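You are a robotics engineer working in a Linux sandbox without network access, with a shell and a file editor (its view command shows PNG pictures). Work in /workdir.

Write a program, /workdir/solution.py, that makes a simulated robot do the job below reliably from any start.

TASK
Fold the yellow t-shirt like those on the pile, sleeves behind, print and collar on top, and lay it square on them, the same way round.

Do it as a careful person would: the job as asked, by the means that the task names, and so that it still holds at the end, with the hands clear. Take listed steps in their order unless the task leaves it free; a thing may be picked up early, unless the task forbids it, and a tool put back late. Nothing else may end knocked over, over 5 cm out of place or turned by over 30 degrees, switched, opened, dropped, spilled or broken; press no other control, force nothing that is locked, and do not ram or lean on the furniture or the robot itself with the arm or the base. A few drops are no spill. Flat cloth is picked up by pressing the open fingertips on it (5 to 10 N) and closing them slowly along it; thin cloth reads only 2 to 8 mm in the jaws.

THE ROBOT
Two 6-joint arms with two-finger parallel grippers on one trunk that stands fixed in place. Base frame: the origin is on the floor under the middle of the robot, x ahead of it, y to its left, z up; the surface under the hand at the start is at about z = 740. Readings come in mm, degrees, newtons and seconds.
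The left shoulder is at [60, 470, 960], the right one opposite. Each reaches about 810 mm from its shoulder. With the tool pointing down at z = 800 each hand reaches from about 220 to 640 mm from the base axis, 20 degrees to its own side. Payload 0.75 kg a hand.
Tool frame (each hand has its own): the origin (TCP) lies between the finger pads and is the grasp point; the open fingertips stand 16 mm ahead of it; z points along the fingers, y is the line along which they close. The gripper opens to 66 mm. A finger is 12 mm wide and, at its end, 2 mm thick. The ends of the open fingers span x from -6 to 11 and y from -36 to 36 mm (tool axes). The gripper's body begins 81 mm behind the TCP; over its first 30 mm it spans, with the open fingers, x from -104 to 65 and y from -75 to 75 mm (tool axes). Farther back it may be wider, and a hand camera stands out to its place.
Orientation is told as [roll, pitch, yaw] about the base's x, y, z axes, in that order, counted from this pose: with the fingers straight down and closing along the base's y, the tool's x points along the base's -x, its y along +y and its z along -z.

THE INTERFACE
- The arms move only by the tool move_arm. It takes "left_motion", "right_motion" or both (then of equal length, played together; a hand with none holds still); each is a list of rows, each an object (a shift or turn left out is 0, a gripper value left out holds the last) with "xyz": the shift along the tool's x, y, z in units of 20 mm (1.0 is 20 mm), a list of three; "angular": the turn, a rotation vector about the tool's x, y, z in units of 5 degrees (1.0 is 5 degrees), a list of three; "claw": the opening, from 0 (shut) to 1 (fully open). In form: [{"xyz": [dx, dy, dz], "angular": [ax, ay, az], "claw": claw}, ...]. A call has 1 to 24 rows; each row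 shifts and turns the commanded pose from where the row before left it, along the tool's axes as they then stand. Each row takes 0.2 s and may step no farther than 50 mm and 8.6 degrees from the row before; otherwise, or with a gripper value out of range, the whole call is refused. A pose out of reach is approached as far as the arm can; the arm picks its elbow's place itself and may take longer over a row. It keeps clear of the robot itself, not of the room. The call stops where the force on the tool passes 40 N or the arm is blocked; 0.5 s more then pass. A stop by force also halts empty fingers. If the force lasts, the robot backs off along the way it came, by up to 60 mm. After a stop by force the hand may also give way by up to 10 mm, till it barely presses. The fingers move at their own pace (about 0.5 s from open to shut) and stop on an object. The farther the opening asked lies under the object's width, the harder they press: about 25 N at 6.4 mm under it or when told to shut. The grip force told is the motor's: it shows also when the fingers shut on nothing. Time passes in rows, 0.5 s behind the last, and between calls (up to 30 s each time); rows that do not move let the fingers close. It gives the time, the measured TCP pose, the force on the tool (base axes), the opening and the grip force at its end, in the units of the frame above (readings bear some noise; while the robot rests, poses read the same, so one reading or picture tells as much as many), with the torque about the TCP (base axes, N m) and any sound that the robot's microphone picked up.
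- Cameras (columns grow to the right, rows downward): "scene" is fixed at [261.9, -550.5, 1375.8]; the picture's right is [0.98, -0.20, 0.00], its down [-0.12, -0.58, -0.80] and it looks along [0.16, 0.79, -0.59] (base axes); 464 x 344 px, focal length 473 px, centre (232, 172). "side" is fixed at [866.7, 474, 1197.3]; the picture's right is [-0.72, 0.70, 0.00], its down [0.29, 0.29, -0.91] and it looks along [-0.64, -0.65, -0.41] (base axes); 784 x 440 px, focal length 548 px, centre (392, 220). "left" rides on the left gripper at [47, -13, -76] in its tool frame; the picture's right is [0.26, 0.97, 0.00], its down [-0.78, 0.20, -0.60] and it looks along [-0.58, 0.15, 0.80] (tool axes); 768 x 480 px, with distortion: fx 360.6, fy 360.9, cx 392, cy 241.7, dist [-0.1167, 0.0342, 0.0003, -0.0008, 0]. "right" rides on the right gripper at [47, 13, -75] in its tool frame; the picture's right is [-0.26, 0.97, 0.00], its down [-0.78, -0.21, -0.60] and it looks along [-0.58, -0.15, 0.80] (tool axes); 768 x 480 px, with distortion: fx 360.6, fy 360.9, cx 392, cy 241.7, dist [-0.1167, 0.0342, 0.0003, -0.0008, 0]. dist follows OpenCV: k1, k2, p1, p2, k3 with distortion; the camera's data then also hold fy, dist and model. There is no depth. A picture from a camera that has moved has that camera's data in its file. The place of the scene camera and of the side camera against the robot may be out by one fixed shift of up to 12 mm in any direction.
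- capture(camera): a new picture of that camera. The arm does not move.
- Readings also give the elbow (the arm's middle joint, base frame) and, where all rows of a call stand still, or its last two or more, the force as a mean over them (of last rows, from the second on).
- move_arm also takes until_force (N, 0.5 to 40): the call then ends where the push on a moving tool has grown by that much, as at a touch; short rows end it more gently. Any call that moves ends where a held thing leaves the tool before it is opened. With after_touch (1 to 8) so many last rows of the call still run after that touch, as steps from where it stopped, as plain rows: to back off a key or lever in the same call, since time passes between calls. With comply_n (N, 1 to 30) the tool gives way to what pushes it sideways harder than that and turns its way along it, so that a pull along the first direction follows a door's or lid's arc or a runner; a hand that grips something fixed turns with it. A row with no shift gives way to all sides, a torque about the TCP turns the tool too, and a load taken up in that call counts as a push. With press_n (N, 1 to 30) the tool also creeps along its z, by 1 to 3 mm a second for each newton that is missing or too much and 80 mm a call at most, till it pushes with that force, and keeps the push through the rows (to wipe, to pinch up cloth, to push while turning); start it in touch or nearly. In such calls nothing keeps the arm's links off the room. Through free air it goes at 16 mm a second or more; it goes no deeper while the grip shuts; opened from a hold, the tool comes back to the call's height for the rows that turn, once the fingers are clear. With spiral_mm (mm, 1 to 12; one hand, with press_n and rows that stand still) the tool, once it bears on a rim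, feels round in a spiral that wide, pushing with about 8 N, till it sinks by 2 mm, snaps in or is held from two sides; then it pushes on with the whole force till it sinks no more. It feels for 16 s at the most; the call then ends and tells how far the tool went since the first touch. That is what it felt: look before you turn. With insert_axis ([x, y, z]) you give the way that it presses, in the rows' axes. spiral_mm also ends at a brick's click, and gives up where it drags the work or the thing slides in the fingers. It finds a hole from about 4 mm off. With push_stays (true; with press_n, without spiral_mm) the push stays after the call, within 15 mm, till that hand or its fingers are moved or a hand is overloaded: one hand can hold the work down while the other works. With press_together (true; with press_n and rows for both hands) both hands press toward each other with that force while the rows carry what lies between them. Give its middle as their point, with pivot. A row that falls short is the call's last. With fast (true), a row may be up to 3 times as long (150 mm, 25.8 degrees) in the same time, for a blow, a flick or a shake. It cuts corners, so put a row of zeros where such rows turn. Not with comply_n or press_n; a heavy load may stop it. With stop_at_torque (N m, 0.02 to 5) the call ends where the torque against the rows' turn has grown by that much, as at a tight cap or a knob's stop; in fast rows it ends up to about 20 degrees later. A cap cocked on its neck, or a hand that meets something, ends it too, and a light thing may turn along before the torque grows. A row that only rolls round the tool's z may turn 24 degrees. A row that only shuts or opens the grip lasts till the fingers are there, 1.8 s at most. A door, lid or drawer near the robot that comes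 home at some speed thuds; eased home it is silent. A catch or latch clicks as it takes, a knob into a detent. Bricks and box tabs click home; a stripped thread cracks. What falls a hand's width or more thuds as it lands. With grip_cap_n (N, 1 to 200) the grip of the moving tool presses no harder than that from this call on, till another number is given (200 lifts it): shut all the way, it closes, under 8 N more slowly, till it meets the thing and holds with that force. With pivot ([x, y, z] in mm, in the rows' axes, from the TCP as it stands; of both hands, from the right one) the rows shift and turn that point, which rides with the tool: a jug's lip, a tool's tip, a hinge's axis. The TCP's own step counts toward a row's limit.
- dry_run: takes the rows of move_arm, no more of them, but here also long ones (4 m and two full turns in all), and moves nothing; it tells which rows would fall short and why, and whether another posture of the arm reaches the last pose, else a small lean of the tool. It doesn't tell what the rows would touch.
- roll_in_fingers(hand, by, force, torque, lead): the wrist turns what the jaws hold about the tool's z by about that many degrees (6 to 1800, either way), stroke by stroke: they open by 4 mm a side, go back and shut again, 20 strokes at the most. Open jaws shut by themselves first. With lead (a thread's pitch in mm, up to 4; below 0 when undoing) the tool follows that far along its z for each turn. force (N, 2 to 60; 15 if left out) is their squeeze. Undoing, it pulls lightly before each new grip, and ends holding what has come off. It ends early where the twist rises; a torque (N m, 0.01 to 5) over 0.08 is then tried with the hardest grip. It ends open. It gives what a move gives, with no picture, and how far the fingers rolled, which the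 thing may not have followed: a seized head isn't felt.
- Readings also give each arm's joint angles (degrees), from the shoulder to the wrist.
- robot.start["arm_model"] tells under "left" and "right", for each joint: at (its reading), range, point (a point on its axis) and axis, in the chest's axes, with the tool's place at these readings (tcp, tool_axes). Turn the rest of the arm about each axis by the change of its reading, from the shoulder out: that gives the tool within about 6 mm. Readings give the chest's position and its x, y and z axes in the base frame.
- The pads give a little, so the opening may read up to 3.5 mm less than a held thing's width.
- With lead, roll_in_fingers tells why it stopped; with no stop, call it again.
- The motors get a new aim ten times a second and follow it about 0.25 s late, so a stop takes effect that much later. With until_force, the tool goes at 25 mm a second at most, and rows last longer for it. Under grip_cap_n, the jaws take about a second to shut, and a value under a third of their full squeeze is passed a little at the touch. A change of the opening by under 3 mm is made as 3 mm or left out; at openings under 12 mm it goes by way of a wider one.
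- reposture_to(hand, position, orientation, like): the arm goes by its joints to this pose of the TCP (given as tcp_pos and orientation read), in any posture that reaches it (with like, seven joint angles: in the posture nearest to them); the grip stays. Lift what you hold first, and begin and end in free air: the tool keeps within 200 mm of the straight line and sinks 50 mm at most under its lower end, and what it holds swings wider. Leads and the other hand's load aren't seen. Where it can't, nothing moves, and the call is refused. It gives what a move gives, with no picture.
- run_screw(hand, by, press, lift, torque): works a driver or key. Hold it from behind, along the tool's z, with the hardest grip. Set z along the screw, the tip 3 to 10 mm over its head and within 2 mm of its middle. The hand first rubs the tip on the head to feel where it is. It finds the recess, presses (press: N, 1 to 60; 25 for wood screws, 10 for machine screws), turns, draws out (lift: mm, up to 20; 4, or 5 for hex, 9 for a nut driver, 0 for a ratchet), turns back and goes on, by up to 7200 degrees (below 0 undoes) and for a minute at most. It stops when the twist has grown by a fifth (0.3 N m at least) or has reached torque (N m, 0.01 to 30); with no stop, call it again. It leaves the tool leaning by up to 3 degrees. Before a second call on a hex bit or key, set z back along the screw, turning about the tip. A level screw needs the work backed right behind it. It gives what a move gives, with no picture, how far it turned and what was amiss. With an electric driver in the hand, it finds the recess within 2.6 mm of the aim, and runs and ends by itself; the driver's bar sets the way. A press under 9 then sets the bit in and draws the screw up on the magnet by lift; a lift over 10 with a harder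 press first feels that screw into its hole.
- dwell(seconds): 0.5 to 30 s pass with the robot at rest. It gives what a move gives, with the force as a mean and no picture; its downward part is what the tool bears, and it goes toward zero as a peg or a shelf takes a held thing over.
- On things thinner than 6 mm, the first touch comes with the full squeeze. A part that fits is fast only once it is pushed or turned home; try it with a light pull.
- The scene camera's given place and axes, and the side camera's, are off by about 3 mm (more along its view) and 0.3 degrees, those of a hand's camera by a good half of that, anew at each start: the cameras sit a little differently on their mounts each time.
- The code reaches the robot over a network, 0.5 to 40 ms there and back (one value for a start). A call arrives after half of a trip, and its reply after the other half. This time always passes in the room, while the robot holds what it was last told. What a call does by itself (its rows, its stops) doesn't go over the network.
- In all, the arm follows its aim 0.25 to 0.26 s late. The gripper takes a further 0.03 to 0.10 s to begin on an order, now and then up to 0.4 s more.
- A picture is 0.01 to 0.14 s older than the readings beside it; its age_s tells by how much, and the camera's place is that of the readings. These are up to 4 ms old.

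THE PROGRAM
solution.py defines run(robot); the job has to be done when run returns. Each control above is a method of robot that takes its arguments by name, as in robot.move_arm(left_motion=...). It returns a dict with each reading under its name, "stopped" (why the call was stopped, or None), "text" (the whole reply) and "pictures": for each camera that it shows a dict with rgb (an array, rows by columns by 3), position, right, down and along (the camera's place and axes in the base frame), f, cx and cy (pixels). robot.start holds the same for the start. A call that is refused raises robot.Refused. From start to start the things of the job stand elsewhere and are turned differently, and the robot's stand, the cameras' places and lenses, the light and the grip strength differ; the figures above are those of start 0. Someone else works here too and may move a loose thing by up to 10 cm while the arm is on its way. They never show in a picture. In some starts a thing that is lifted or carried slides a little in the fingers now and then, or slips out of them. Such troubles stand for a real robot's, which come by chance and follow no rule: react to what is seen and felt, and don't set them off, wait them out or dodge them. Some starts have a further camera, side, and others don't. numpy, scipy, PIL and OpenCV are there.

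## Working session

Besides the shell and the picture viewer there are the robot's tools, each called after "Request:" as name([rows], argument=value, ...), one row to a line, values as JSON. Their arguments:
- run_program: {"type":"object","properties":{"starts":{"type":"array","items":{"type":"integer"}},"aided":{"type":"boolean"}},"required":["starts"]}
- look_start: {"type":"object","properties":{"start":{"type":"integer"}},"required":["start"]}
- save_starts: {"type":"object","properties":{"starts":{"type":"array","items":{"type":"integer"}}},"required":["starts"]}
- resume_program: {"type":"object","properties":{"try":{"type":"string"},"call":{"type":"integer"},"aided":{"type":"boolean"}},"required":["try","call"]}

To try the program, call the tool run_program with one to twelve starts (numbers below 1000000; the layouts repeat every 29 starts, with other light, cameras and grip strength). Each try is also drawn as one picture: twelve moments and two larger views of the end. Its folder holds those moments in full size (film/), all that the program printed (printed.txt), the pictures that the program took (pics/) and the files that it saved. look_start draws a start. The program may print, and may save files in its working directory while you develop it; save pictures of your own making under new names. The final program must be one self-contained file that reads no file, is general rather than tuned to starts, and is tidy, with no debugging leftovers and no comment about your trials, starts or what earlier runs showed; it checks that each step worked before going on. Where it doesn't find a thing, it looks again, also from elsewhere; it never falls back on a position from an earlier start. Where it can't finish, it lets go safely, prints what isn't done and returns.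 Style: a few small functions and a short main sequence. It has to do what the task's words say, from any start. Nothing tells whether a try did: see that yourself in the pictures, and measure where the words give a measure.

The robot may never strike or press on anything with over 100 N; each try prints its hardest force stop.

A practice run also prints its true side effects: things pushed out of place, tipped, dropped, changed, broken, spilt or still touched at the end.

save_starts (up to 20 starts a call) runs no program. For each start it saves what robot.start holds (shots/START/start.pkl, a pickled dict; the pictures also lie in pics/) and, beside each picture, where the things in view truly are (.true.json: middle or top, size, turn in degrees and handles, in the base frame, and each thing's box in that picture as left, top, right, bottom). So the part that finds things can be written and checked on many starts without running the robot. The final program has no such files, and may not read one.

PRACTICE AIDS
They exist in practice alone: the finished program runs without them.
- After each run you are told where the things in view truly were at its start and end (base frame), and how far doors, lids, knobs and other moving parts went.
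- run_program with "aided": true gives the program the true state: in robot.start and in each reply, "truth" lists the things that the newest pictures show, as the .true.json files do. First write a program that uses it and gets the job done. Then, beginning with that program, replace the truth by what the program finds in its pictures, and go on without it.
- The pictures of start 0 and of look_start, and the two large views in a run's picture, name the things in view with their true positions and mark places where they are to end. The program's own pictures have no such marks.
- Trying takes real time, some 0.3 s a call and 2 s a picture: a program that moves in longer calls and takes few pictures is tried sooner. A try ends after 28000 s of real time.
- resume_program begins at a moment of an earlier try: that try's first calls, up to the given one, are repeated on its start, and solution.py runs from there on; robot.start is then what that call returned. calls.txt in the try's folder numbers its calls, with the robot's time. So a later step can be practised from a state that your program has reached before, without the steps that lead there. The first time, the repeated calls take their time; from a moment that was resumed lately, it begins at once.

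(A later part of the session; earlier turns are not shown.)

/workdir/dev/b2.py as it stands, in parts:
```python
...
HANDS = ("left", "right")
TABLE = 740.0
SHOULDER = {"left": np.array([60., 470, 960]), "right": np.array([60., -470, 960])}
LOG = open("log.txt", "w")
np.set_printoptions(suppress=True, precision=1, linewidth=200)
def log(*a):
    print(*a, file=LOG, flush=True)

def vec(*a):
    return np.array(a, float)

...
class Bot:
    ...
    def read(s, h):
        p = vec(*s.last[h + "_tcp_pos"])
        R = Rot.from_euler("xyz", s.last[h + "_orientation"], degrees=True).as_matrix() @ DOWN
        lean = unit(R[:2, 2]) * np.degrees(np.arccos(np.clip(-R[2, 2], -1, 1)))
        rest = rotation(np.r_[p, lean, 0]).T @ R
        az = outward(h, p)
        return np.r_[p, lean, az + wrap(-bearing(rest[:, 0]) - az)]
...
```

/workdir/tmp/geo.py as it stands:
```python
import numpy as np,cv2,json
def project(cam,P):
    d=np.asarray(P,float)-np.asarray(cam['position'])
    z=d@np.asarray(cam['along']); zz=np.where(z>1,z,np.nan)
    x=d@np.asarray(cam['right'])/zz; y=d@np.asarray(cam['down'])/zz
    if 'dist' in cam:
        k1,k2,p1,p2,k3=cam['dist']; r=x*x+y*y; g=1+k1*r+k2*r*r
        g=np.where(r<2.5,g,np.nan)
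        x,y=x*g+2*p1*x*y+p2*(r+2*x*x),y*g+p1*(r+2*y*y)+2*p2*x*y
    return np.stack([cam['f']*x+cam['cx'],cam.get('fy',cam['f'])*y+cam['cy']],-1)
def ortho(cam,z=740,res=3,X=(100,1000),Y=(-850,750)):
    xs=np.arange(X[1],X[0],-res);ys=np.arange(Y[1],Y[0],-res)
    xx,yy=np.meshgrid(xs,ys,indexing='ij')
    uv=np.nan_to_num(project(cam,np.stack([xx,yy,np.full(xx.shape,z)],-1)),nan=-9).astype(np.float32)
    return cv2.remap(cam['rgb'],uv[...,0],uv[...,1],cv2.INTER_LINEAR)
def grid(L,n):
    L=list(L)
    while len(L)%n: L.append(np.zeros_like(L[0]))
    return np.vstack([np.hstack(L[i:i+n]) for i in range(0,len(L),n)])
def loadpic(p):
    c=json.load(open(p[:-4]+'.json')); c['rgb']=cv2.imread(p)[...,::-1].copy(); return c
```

View /workdir/tmp/a.png

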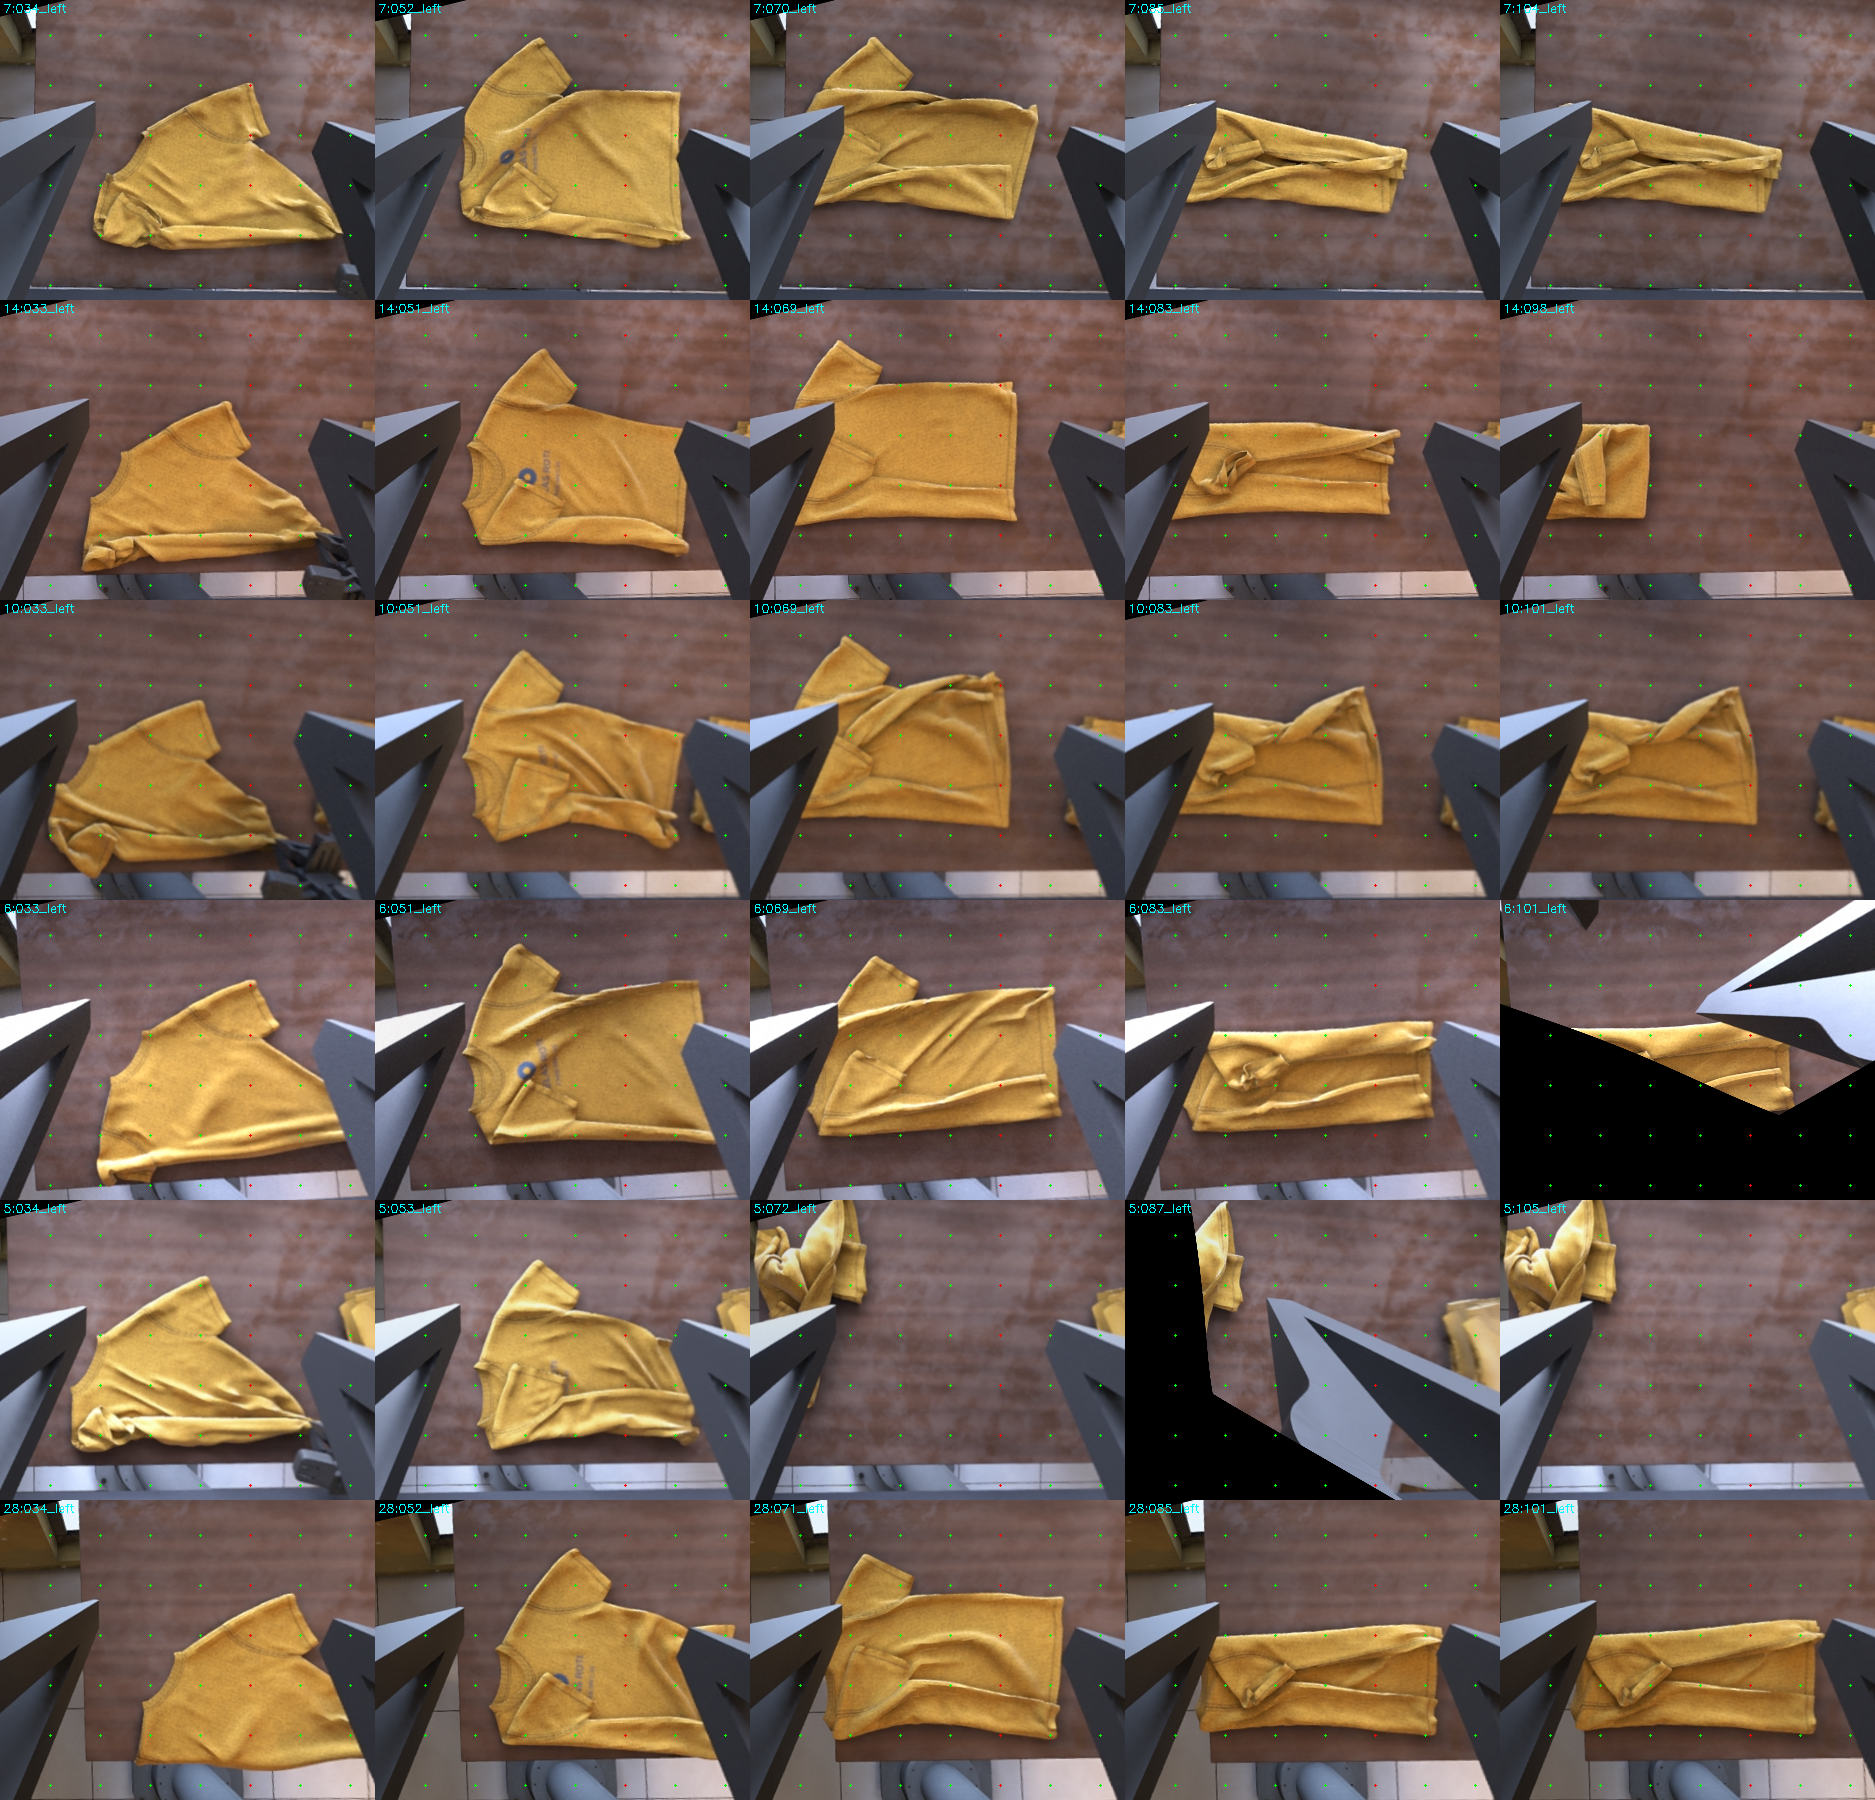

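```bash
cd /workdir; cat > tmp/p2.py <<'E'
import sys,re,ast,numpy as np
for s in sys.argv[2:]:
    L=[l for l in open(f'runs/{sys.argv[1]}_start{s}/log.txt') if not l.startswith('UNRE')]
    out=[];T=None
    for i,l in enumerate(L):
        if l.startswith('[capture]'): T=ast.literal_eval(l[l.index('{'):])
        if l.startswith('pinch'):
            h=l.split()[1]; q=np.array(re.search(r'\[(.*?)\]',l)[1].split(),float)
            W=[m for m in L[i+1:i+30] if m.strip().startswith(h+' ')]
            k=[j for j,m in enumerate(W) if m.split()[1]=='1'][0]
            w=[m.split(' w ')[1].split() for m in W[k:k+3]]
            F=re.search(r'F \[(.*?)\]',W[k-1])[1].split(',')[2]
            c=np.array(T['own_corners'])[:,:2]; j=np.linalg.norm(c-q,axis=1).argmin()
            out.append(f"{h[0]}{'ABST'[j]}({(q-c[j])[0]:.0f},{(q-c[j])[1]:.0f}) F{float(F):.0f} {w[0][0]}>{w[2][0]}")
    print(s,L[0].split()[1],' | '.join(out))
E
python tmp/p2.py 009 18 11 9 21 3 24 7 14 10 6 5 28; grep -hE 'stop=[^N]' runs/009_start{3,6,5,28,7,10,11,18}/log.txt | cut -c1-170; sed -i '/if s.max() < -1: log/d' dev/b2.py
```

```text
18 0 lS(-18,24) F6 4.2>3.8 | rA(-20,15) F7 5.1>5.1 | lT(-98,134) F9 2.9>2.9 | lT(94,58) F18 3.2>3.2 | rB(-73,22) F15 2.6>2.2 | lT(-24,-16) F11 2.6>26.2 | rA(-21,14) F4 0.0>25.9 | lA(-89,-23) F-12 0.0>0.0 | rB(-52,4) F18 0.0>0.0 | rB(-48,33) F5 3.8>3.8
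11 1 lS(-13,27) F5 4.7>3.9 | rA(-20,15) F8 2.5>2.3 | lB(84,94) F8 5.0>4.8 | lT(89,84) F20 8.5>3.5 | rB(-83,9) F14 5.9>3.3 | lT(-33,-16) F16 4.4>25.4 | rA(-28,14) F14 2.3>25.7 | lA(-19,36) F-1 0.0>0.0 | rB(-71,16) F5 0.0>0.0 | rB(-63,24) F12 2.0>2.0
9 2 lS(-14,26) F6 4.2>4.0 | rA(-20,15) F9 4.0>3.8 | lB(65,93) F7 3.1>3.0 | lT(85,81) F18 3.0>2.7 | rB(-78,-27) F22 0.0>0.0 | lT(-16,-20) F3 0.0>25.9 | rA(-20,10) F3 0.0>25.9 | lA(-1,-230) F15 0.0>0.0 | rA(-155,-274) F2 0.0>0.0 | rA(-102,-231) F3 0.0>0.0
21 3 lS(-9,29) F8 4.3>4.0 | rA(-20,15) F6 2.6>2.6 | lB(96,126) F6 3.0>3.0 | lT(88,67) F17 3.0>3.0 | rB(-81,-9) F16 1.0>0.0 | lT(-18,-23) F-0 0.0>26.1 | rA(-24,7) F2 0.0>26.1 | lA(-116,-156) F9 0.0>0.0 | rA(-200,-127) F2 0.0>0.0
3 4 lS(-21,22) F7 4.5>4.2 | rA(-20,15) F4 5.3>5.0 | lB(40,52) F6 3.4>3.4 | lT(76,110) F21 0.0>0.0 | rB(-72,-15) F20 0.0>0.0 | lT(-36,2) F24 3.9>26.6 | rA(-18,26) F30 4.5>26.0 | lA(-97,37) F-4 0.0>0.0 | rA(-238,113) F-4 0.0>0.0 | rA(-140,101) F3 0.0>0.0
24 5 lS(-23,19) F10 4.5>4.5 | rA(-20,15) F4 3.2>3.2 | lB(108,109) F12 3.2>3.0 | lT(86,107) F19 2.2>2.0 | rB(-68,14) F12 2.5>2.2 | lT(-21,-15) F9 2.5>26.5 | rA(-16,15) F6 1.8>26.8 | lA(1,13) F0 0.0>0.0 | rB(-50,4) F5 0.0>0.0 | rB(-50,30) F10 3.0>2.8
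7 6 lS(-19,23) F8 4.2>3.8 | rA(-20,15) F6 3.1>2.8 | lT(-91,134) F7 3.5>3.1 | lT(90,70) F14 3.1>2.8 | rB(-81,-8) F14 2.1>1.8 | lT(-28,-10) F8 2.4>26.2 | rA(-17,19) F6 3.1>26.2 | lA(-1,20) F0 0.0>0.0 | rB(-134,26) F3 0.3>0.3 | rB(-36,15) F7 3.8>3.5
14 7 lS(-13,27) F7 4.5>4.3 | rA(-20,15) F7 5.9>5.4 | lB(81,133) F8 3.5>3.4 | lT(94,51) F17 3.4>3.4 | rB(-81,12) F19 2.4>2.1 | lT(-33,-15) F12 2.2>25.3 | rA(-28,15) F13 1.8>25.9 | lB(30,21) F17 3.8>3.7 | rT(44,-104) F7 0.0>0.0
10 8 lS(-18,24) F8 4.4>3.9 | rA(-20,15) F6 5.7>5.2 | lB(89,112) F14 3.6>2.9 | lT(47,70) F8 3.9>3.1 | rB(-58,5) F8 3.9>3.1 | lT(-22,-14) F6 2.3>26.0 | rA(-15,16) F4 0.0>26.0 | lB(84,3) F-0 0.0>0.0 | rB(-76,10) F3 0.0>0.0 | rB(19,30) F8 3.6>3.4
6 9 lS(-21,21) F7 4.8>4.4 | rA(-20,15) F6 3.3>3.3 | lB(81,124) F7 3.3>3.3 | lT(101,77) F19 3.3>2.9 | rB(-75,11) F14 3.1>2.9 | lT(-26,-12) F11 2.0>26.4 | rA(-18,17) F3 2.4>26.4 | lA(-11,30) F-3 0.0>0.0 | rB(-86,13) F9 0.0>0.0 | rA(18,47) F2 3.3>3.1
5 10 lS(-16,26) F8 4.0>4.0 | rA(-20,15) F6 4.6>4.0 | lT(-103,131) F10 4.0>3.6 | lT(25,37) F24 2.3>2.0 | rA(17,-3) F15 0.0>0.0 | lT(-24,-27) F-0 0.0>26.1 | rA(-32,3) F4 0.0>26.1 | lA(-33,-145) F1 0.0>0.0 | rA(-180,-207) F-6 0.0>0.0 | rA(-31,-95) F2 0.0>0.0
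28 11 lS(-26,14) F6 4.9>4.6 | rA(-20,15) F11 3.8>3.8 | lB(75,125) F8 3.0>3.0 | lT(88,48) F19 3.0>3.0 | rB(-72,5) F16 2.3>2.3 | lT(-21,-15) F11 1.9>26.6 | rA(-16,15) F5 2.7>26.6 | lB(20,9) F9 0.0>0.0 | rA(9,38) F4 3.4>3.4
[move_arm real 4.5 t=90.2] stop=stopped in row 8 (left hand): the force on the tool passed its limit at 49 N (the readings are from after the stop) (hand on the other arm
[move_arm real 2.8 t=91.3] stop=stopped in row 3 (left hand): the force on the tool passed its limit at 48 N (the readings are from after the stop) (hand on the other arm
[move_arm real 1.5 t=91.5] stop=stopped in row 1 (left hand): the arm was blocked (hand on the other arm); the commanded pose is now the measured one ['left hand out of r
[move_arm real 14.1 t=99.7] stop=stopped in row 2 (left hand): the held thing left the tool; the commanded pose is now the measured one []
[move_arm real 96.3 t=52.5] stop=stopped in row 18 (left hand): the held thing left the tool; the commanded pose is now the measured one ["right hand out of reach, approa
```

```bash
cd /workdir; python - <<'E'
import sys,glob; sys.path.insert(0,'/workdir/tmp')
from geo import *
L=[]
for s in (11,24):
  for cam,i in (('right',3),('right',4),('right',5)):
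    F=sorted(glob.glob(f'runs/009_start{s}/pics/*{cam}.png'))
    im=ortho(loadpic(F[i]),z=744,res=1,X=(240,740),Y=(-170,450)).copy()
    for x in range(300,800,100):
        for y in range(-100,500,100): cv2.circle(im,(450-y,740-x),2,(0,255,0) if y else (255,0,0),-1)
    L.append(im)
cv2.imwrite('tmp/a.png',grid(L,3)[...,::-1])
E
```

```text
(no output)
```

View /workdir/tmp/a.png

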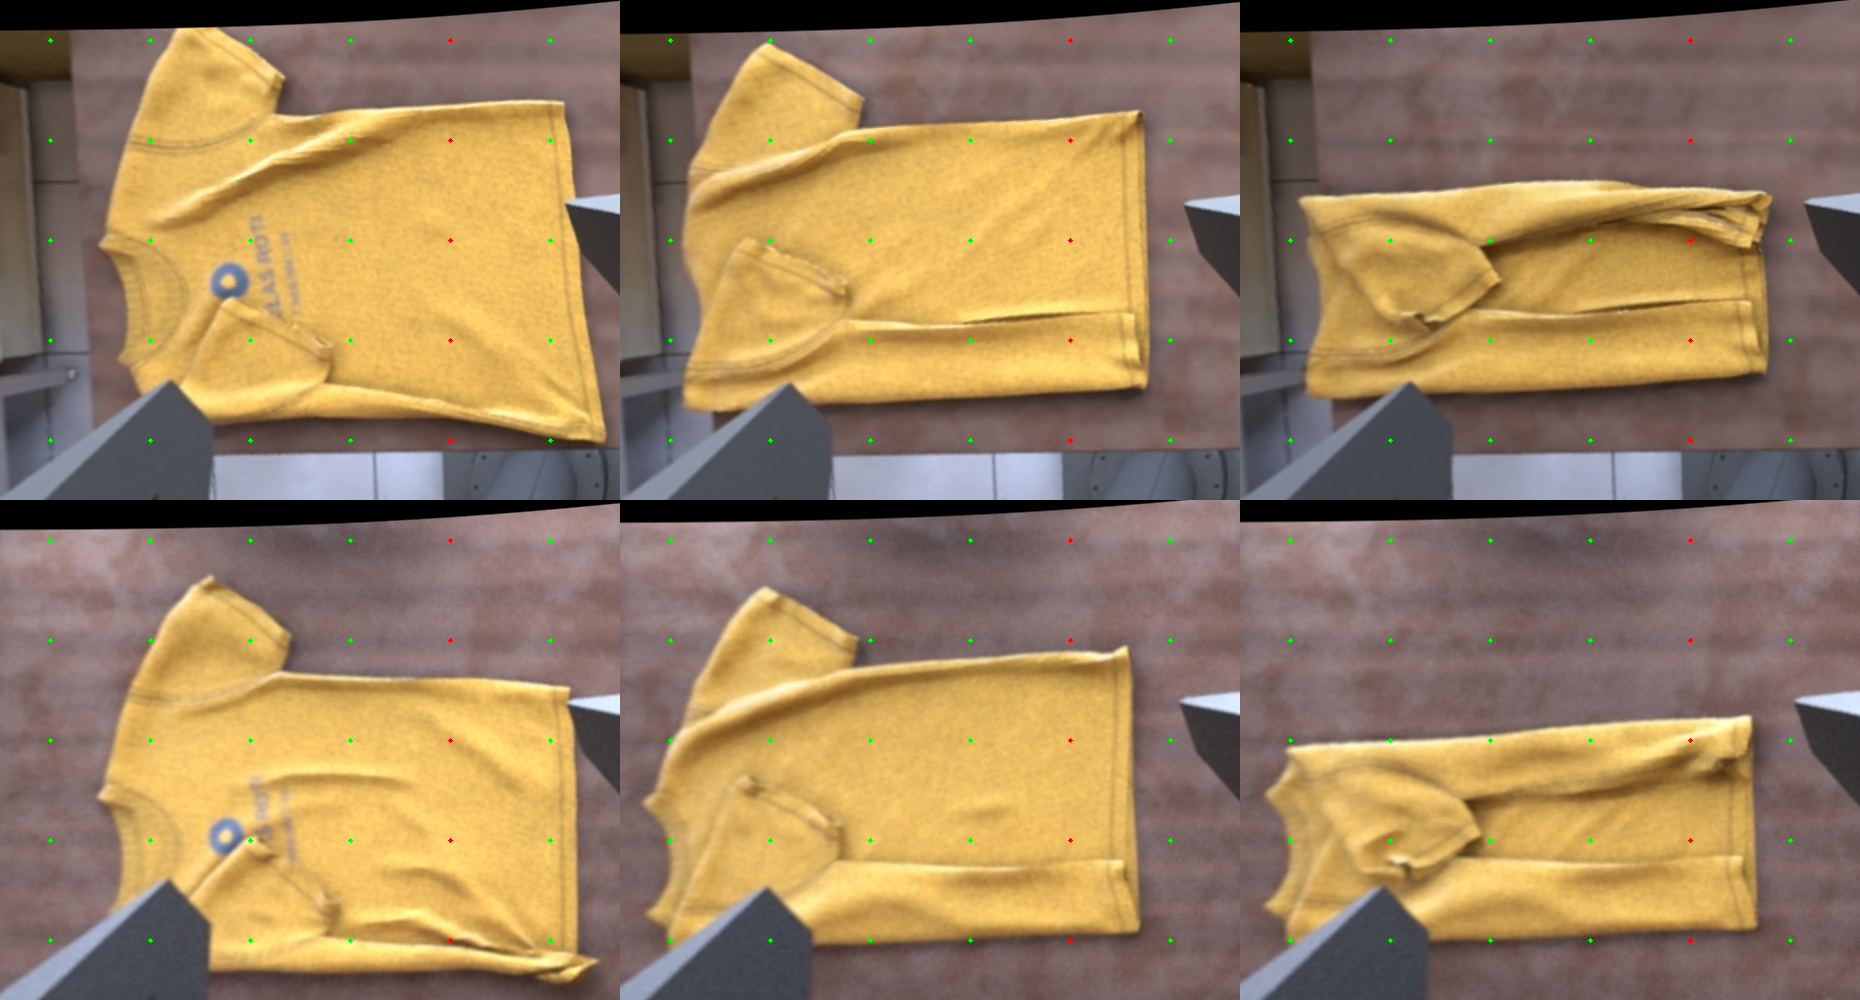

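```bash
cd /workdir; cat > dev/see.py <<'E'

# ---------------------------------------------------------------- seeing

RES, ORIGIN, SHAPE = 2.0, vec(120, -780), (410, 720)
GRID = ORIGIN + RES * np.stack(np.indices(SHAPE), -1)
FINGERS = ([(0, 120), (300, 108), (300, 180), (140, 480), (0, 480)],
           [(480, 200), (508, 165), (768, 285), (768, 480), (525, 480)])


def blur(image, sigma):
    return cv2.GaussianBlur(image.astype(np.float32), (0, 0), sigma)


def disc(radius):
    return cv2.getStructuringElement(cv2.MORPH_ELLIPSE, (2 * int(radius / RES) + 1,) * 2)


def morph(mask, kind, radius):
    return cv2.morphologyEx(mask.astype(np.uint8), kind, disc(radius)) > 0


class View:
    """One picture, with a correction (turn in degrees, shift in mm) of its camera's pose."""

    def __init__(self, name, picture, turn=(0, 0, 0)):
        self.name, self.picture = name, picture
        self.prior = np.r_[turn, 0, 0, 0]
        self.fix = self.prior.copy()
        self.spread = vec(3, 3, 3, 6, 6, 6) if name in HANDS else vec(.3, .3, .3, 8, 8, 8)
        self.lens = np.array([[picture["f"], 0, picture["cx"]],
                              [0, picture.get("fy", picture["f"]), picture["cy"]], [0, 0, 1.]])
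        self.dist = np.array(picture.get("dist", np.zeros(5)), float)
        free = np.ones(picture["rgb"].shape[:2], np.uint8)
        for finger in map(np.array, FINGERS if name in HANDS else ()):
            if name == "right":
                finger[:, 0] = np.where(finger[:, 0] < 768, 784 - finger[:, 0], 0)
            cv2.fillPoly(free, [finger], 0)
        self.layers = np.dstack([np.log(blur(picture["rgb"], .7) + 3), free]).astype(np.float32)

    def pose(self, fix=None):
        fix = self.fix if fix is None else fix
        axes = np.array([self.picture[k] for k in ("right", "down", "along")], float)
        return self.picture["position"] + fix[3:], cv2.Rodrigues(np.radians(fix[:3]))[0].T @ axes

    def rays(self, xy, z=TABLE):
        position, axes = self.pose()
        return (np.concatenate([xy, np.full(xy.shape[:-1] + (1,), z)], -1) - position) @ axes.T

    def hits(self, rays, fix):
        position, axes = self.pose(fix)
        d = rays @ axes
        return position[:2] + d[:, :2] * (TABLE - position[2]) / d[:, 2:]

    def from_above(self, z=TABLE):
        """The logarithm of the colours on the grid at this height, and where they are seen."""
        rays = self.rays(GRID, z)
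        u = rays[..., :2] / np.maximum(rays[..., 2:], 1)
        r = np.minimum((u ** 2).sum(-1, keepdims=True), 3)
        u = u * (1 + self.dist[0] * r + self.dist[1] * r * r) * self.lens.diagonal()[:2] + self.lens[:2, 2]
        top = cv2.remap(self.layers, np.clip(u, -9, 9999).astype(np.float32), None, cv2.INTER_LINEAR)
        steep = self.pose()[0][2] - z > .33 * np.linalg.norm(rays, axis=-1)
        return top[..., :3], (top[..., 3] > .99) & steep

    def classes(self, z=TABLE):
        """The colours, and the masks of cloth, of the table's wood and of all that is seen."""
        colour, seen = self.from_above(z)
        red, yellow = colour[..., 0] - colour[..., 1], colour[..., 1] - colour[..., 2]
        lit = seen & (colour.mean(-1) > 3.2)
        wood = lit & (red > .08) & (yellow < .36) & (yellow < red)
        return colour, lit & (yellow > .48), wood, seen

    def grain(self):
        """The wood's grain from above, and where it shows."""
        colour, _, wood, _ = self.classes()
        mask = morph(wood, cv2.MORPH_ERODE, 6).astype(np.float32)
        mean = lambda image, sigma: blur(image * mask, sigma) / (blur(mask, sigma) + 1e-4)
        bands = [mean(c, 1.5) - mean(c, 7) for c in (colour[..., 0] - colour[..., 2], colour.mean(-1))]
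        return np.dstack([b * mask / (np.sqrt(mean(b * b, 14)) + 1e-3) for b in bands]), mask


def grain_matches(a, b, reach, half=22):
    """Pairs of places at which two views show the same patch of grain."""
    cover = [cv2.blur(mask, (2 * half + 1,) * 2, borderType=cv2.BORDER_CONSTANT) for _, mask in (a, b)]
    pairs = []
    for i, j in np.argwhere(((cover[0] > .85) & (cover[1] > .6))[half:-half:18, half:-half:18]) * 18:
        i0, j0 = max(i - reach, 0), max(j - reach, 0)
        patch = a[0][i:i + 2 * half + 1, j:j + 2 * half + 1]
        score = cv2.matchTemplate(b[0][i0:i + 2 * half + reach + 1, j0:j + 2 * half + reach + 1], patch, cv2.TM_CCORR)
        u, v = np.unravel_index(score.argmax(), score.shape)
        if score[u, v] > .42 * patch.size and 0 < u < score.shape[0] - 1 and 0 < v < score.shape[1] - 1:
            pairs.append([(i, j), (i0 + u, j0 + v)])
    return ORIGIN + RES * (np.reshape(pairs, (-1, 2, 2)) + half)


def register(views, known=(), passes=((40, 10), (12, 3), (5, 2))):
    """Correct the views' poses until they agree on the grain, with each other and with the known ones."""
    everyone = [*views, *known]
    for reach, tolerance in passes:
        for view in views:
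            view.texture = view.grain()
        links = [(i, j, a.rays(m[:, 0]), b.rays(m[:, 1])) for i, a in enumerate(views)
                 for j, b in enumerate(everyone) if j > i
                 for m in [grain_matches(a.texture, b.texture, reach)] if len(m) >= 4]

        def misfit(x):
            fix = [*x.reshape(-1, 6), *(view.fix for view in known)]
            out = [(f - view.prior) / view.spread for f, view in zip(fix, views)]
            for i, j, a, b in links:
                gap = (everyone[i].hits(a, fix[i]) - everyone[j].hits(b, fix[j])) / tolerance
                size = (gap ** 2).sum(1, keepdims=True) + 1e-9
                out.append(.5 * (gap * np.sqrt(np.log1p(size) / size)).ravel())
            return np.concatenate(out)

        best = least_squares(misfit, np.ravel([view.fix for view in views]), max_nfev=20).x
        for view, fix in zip(views, best.reshape(-1, 6)):
            view.fix = fix
    for view in views:
        view.texture = view.grain()
E
cat > tmp/h.py <<'E'
import sys,glob,time,ast,pickle,os; sys.path.insert(0,'/workdir/tmp')
from geo import grid,loadpic
from scipy.optimize import least_squares
from scipy import ndimage
src=open('/workdir/dev/b2.py').read().replace('open("log.txt", "w")','None')
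exec(src); exec(open('/workdir/dev/see.py').read())
def V(f,**k):
    c=loadpic(f); c['position']=np.array(c['position']); v=View(f[:-4].split('_')[-1],c,**k); v.f=f; return v
def show(colour,seen=None):
    im=np.clip(np.exp(colour)-3,0,255).astype(np.uint8)
    if seen is not None: im[~seen]=0
    return im
def px(p): return tuple(int(round(a)) for a in ((np.asarray(p)-ORIGIN)/RES)[::-1])
def flip(im): return np.ascontiguousarray(im[::-1,::-1])
def truths(d):
    return [(l[:l.index('{')],ast.literal_eval(l[l.index('{'):])) for l in open(d+'/log.txt') if l.startswith('[capture]')]
E
cat > tmp/c1.py <<'E'
exec(open('/workdir/tmp/h.py').read())
L=[]
for s in sys.argv[2:]:
    d=f'runs/{sys.argv[1]}_start{s}'
    F=sorted(glob.glob(d+'/pics/*.png')); C=[V(f) for f in F if int(f.split('/')[-1][:3])<4]
    t=time.time(); register(C); print(s,round(time.time()-t,1),' '.join(f'{v.name[:2]}{v.fix.round(1)[:3]}{v.fix.round()[3:].astype(int)}' for v in C if v.name in HANDS))
    H=C[-2:]
    T=[t for c,t in truths(d) if "'left', 'right'" in c]
    lf=sorted(glob.glob(d+'/pics/*left.png'))[3]; rf=sorted(glob.glob(d+'/pics/*right.png'))[3]
    N=[V(f,turn=h.fix[:3]) for f,h in zip((lf,rf),H)]
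    t=time.time(); register(N,H,((20,5),(6,2))); print('   ',round(time.time()-t,1),[ (v.fix-h.fix).round(1) for v,h in zip(N,H)])
    K=[v.classes(744) for v in N]
    im=np.zeros(SHAPE+(3,),np.uint8)
    im[...,0]=K[0][1]*120+K[0][2]*50; im[...,1]=K[1][1]*120+K[1][2]*50
    for c in T[1]['own_corners']+[T[1]['neck']]: cv2.circle(im,px(c[:2]),1,(255,255,255),-1)
    L.append(flip(im)[:,:620])
cv2.imwrite('tmp/a.png',grid(L,3)[...,::-1])
E
python tmp/c1.py 009 18 11 9 21 3 24 7 14 10 6 5 28
```

```text
18 5.3 le[-0.5 -1.4  1.9][-1 -1  2] ri[ 0.3 -0.7  1.4][ 2 -1 -1] le[ 0.5 -1.4  2. ][-1 -2  5] ri[-0.5 -1.3  1.1][ 1 -1 -2]
    1.0 [array([ 0. ,  0.1,  0. ,  0.6,  0.3, -2.6]), array([ 0.2,  0.2,  0.2, -0.7,  1.7,  0.6])]
11 4.2 le[-2.3  0.5 -1. ][-1 -5 -1] ri[ 2.3 -1.4  1.6][ 3 -1  0] le[ 1.6 -0.2 -1.1][-2  1  5] ri[-1.8 -1.2  1.7][ 2  1 -3]
    0.9 [array([-0. ,  0.1,  0.1,  1. , -0.2, -2.4]), array([ 0.3,  0.2,  0.2,  0.2, -0.8, -1.9])]
9 4.6 le[ 1.6  1.3 -2.8][ 4 -4  1] ri[-2.9  2.1 -2.5][-3  1  0] le[-0.6  2.9 -1.9][-1  1 -2] ri[ 2.7  1.9 -2. ][-3  1  3]
    0.9 [array([-0.2, -0.1,  0.1,  1.5,  0.3,  0.2]), array([ 0.1, -0.2, -0.1, -0.5,  0.6,  3. ])]
21 4.4 le[-3.9  0.5  2.7][-3  1 -3] ri[0.3 0.7 0.9][-2  2 -1] le[ 1.5 -3.  -1.6][1 1 0] ri[ 0.3 -1.1  0. ][ 0 -1 -1]
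    0.9 [array([ 0.1, -0.3,  1. , -0.9, -1.1,  2. ]), array([ 0.4,  0.4, -0.3, -0.8,  3.1,  0.2])]
3 4.6 le[ 0.5 -0.2 -0.8][1 3 1] ri[3.  1.8 1. ][ 1 -5  3] le[-0.   1.   0.3][0 1 1] ri[-1.6 -2.  -1.5][ 0  2 -1]
    1.0 [array([-0.1, -0. ,  0.1,  0.7, -0.6, -0.1]), array([ 0.3, -0.2,  0.1, -0.3, -4. ,  0.7])]
24 4.5 le[ 0.4 -1.4 -0.7][ 0 -1 -1] ri[-2.3 -1.5  1.5][ 2  4 -2] le[0.3 0.6 0.7][-2 -1  3] ri[ 0.9 -0.7  2.8][ 1 -2 -3]
    0.9 [array([-0.2,  0. ,  0.1,  1. , -0.2, -1.4]), array([ 0.2,  0.3, -0.3,  0.5,  3.5,  1.7])]
7 3.7 le[ 1.4  2.3 -1.5][0 0 1] ri[-0.3  1.2 -0.3][-1  1  0] le[-2.   1.6 -2.1][ 1  3 -2] ri[ 0.3  0.3 -0.8][ 0 -1  0]
    0.9 [array([ 0.1, -0. ,  0.1, -0.7, -1.4,  1.7]), array([0.1, 0.1, 0. , 0.4, 1.7, 0.5])]
14 4.2 le[ 1.7 -0.8 -2.1][-1 -2  3] ri[ 0.8  1.3 -2.5][ 0 -1  0] le[-0.4  2.4  0.2][-3  0  3] ri[-0.5  1.8 -2.3][ 0  4 -1]
    0.9 [array([-0.1,  0.1,  0.1,  1.6,  0.9, -1.5]), array([-0.1, -0.3,  0. , -0.1, -2.3, -0.3])]
10 4.5 le[ 1.4  0.  -2.3][ 2 -1 -1] ri[0.6 3.  2.5][-4  5  1] le[-0.6  2.6 -0.5][ 0 -2  1] ri[ 1.4 -2.4 -1.3][-3 -2  2]
    0.9 [array([ 0.1,  0. ,  0.1, -1.2,  0.8, -2. ]), array([ 0.2, -0. , -0.1,  1.6,  1.7,  2. ])]
6 4.0 le[-0.3 -4.   3.8][-3  2  0] ri[2.6 2.2 0.3][1 0 1] le[ 0.3 -2.6  4.8][ 1 -1  3] ri[-1.7 -1.  -1.8][ 2  1 -1]
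    0.8 [array([ 0.1,  0.1,  0.1, -0.7,  0.6, -1.6]), array([ 0.3,  0. ,  0. , -1.5, -1.6, -0.3])]
5 4.0 le[ 1.9  2.1 -0.4][ 0 -2  0] ri[ 0.7 -0.4 -1.1][ 0 -2  0] le[-2.1  1.3 -0.6][ 0  1 -1] ri[-1.7  0.8 -0.2][1 1 0]
    0.9 [array([-0. , -0.2,  0.2, -0.1, -0.3, -0.5]), array([ 0.1, -0.1,  0. , -0.8, -1.9, -1. ])]
28 4.5 le[-2.7 -1.7  3.4][-1 -1 -2] ri[-2.6 -1.1 -0.3][ 0  2 -2] le[ 1.5 -3.9  2. ][-2 -4  3] ri[1.9 0.8 1.5][0 2 3]
    0.9 [array([-0.1,  0.1,  0.2,  1.3, -0.2, -1.9]), array([ 0.2, -0.1, -0.4, -0.6, -0.5, -3.4])]
```

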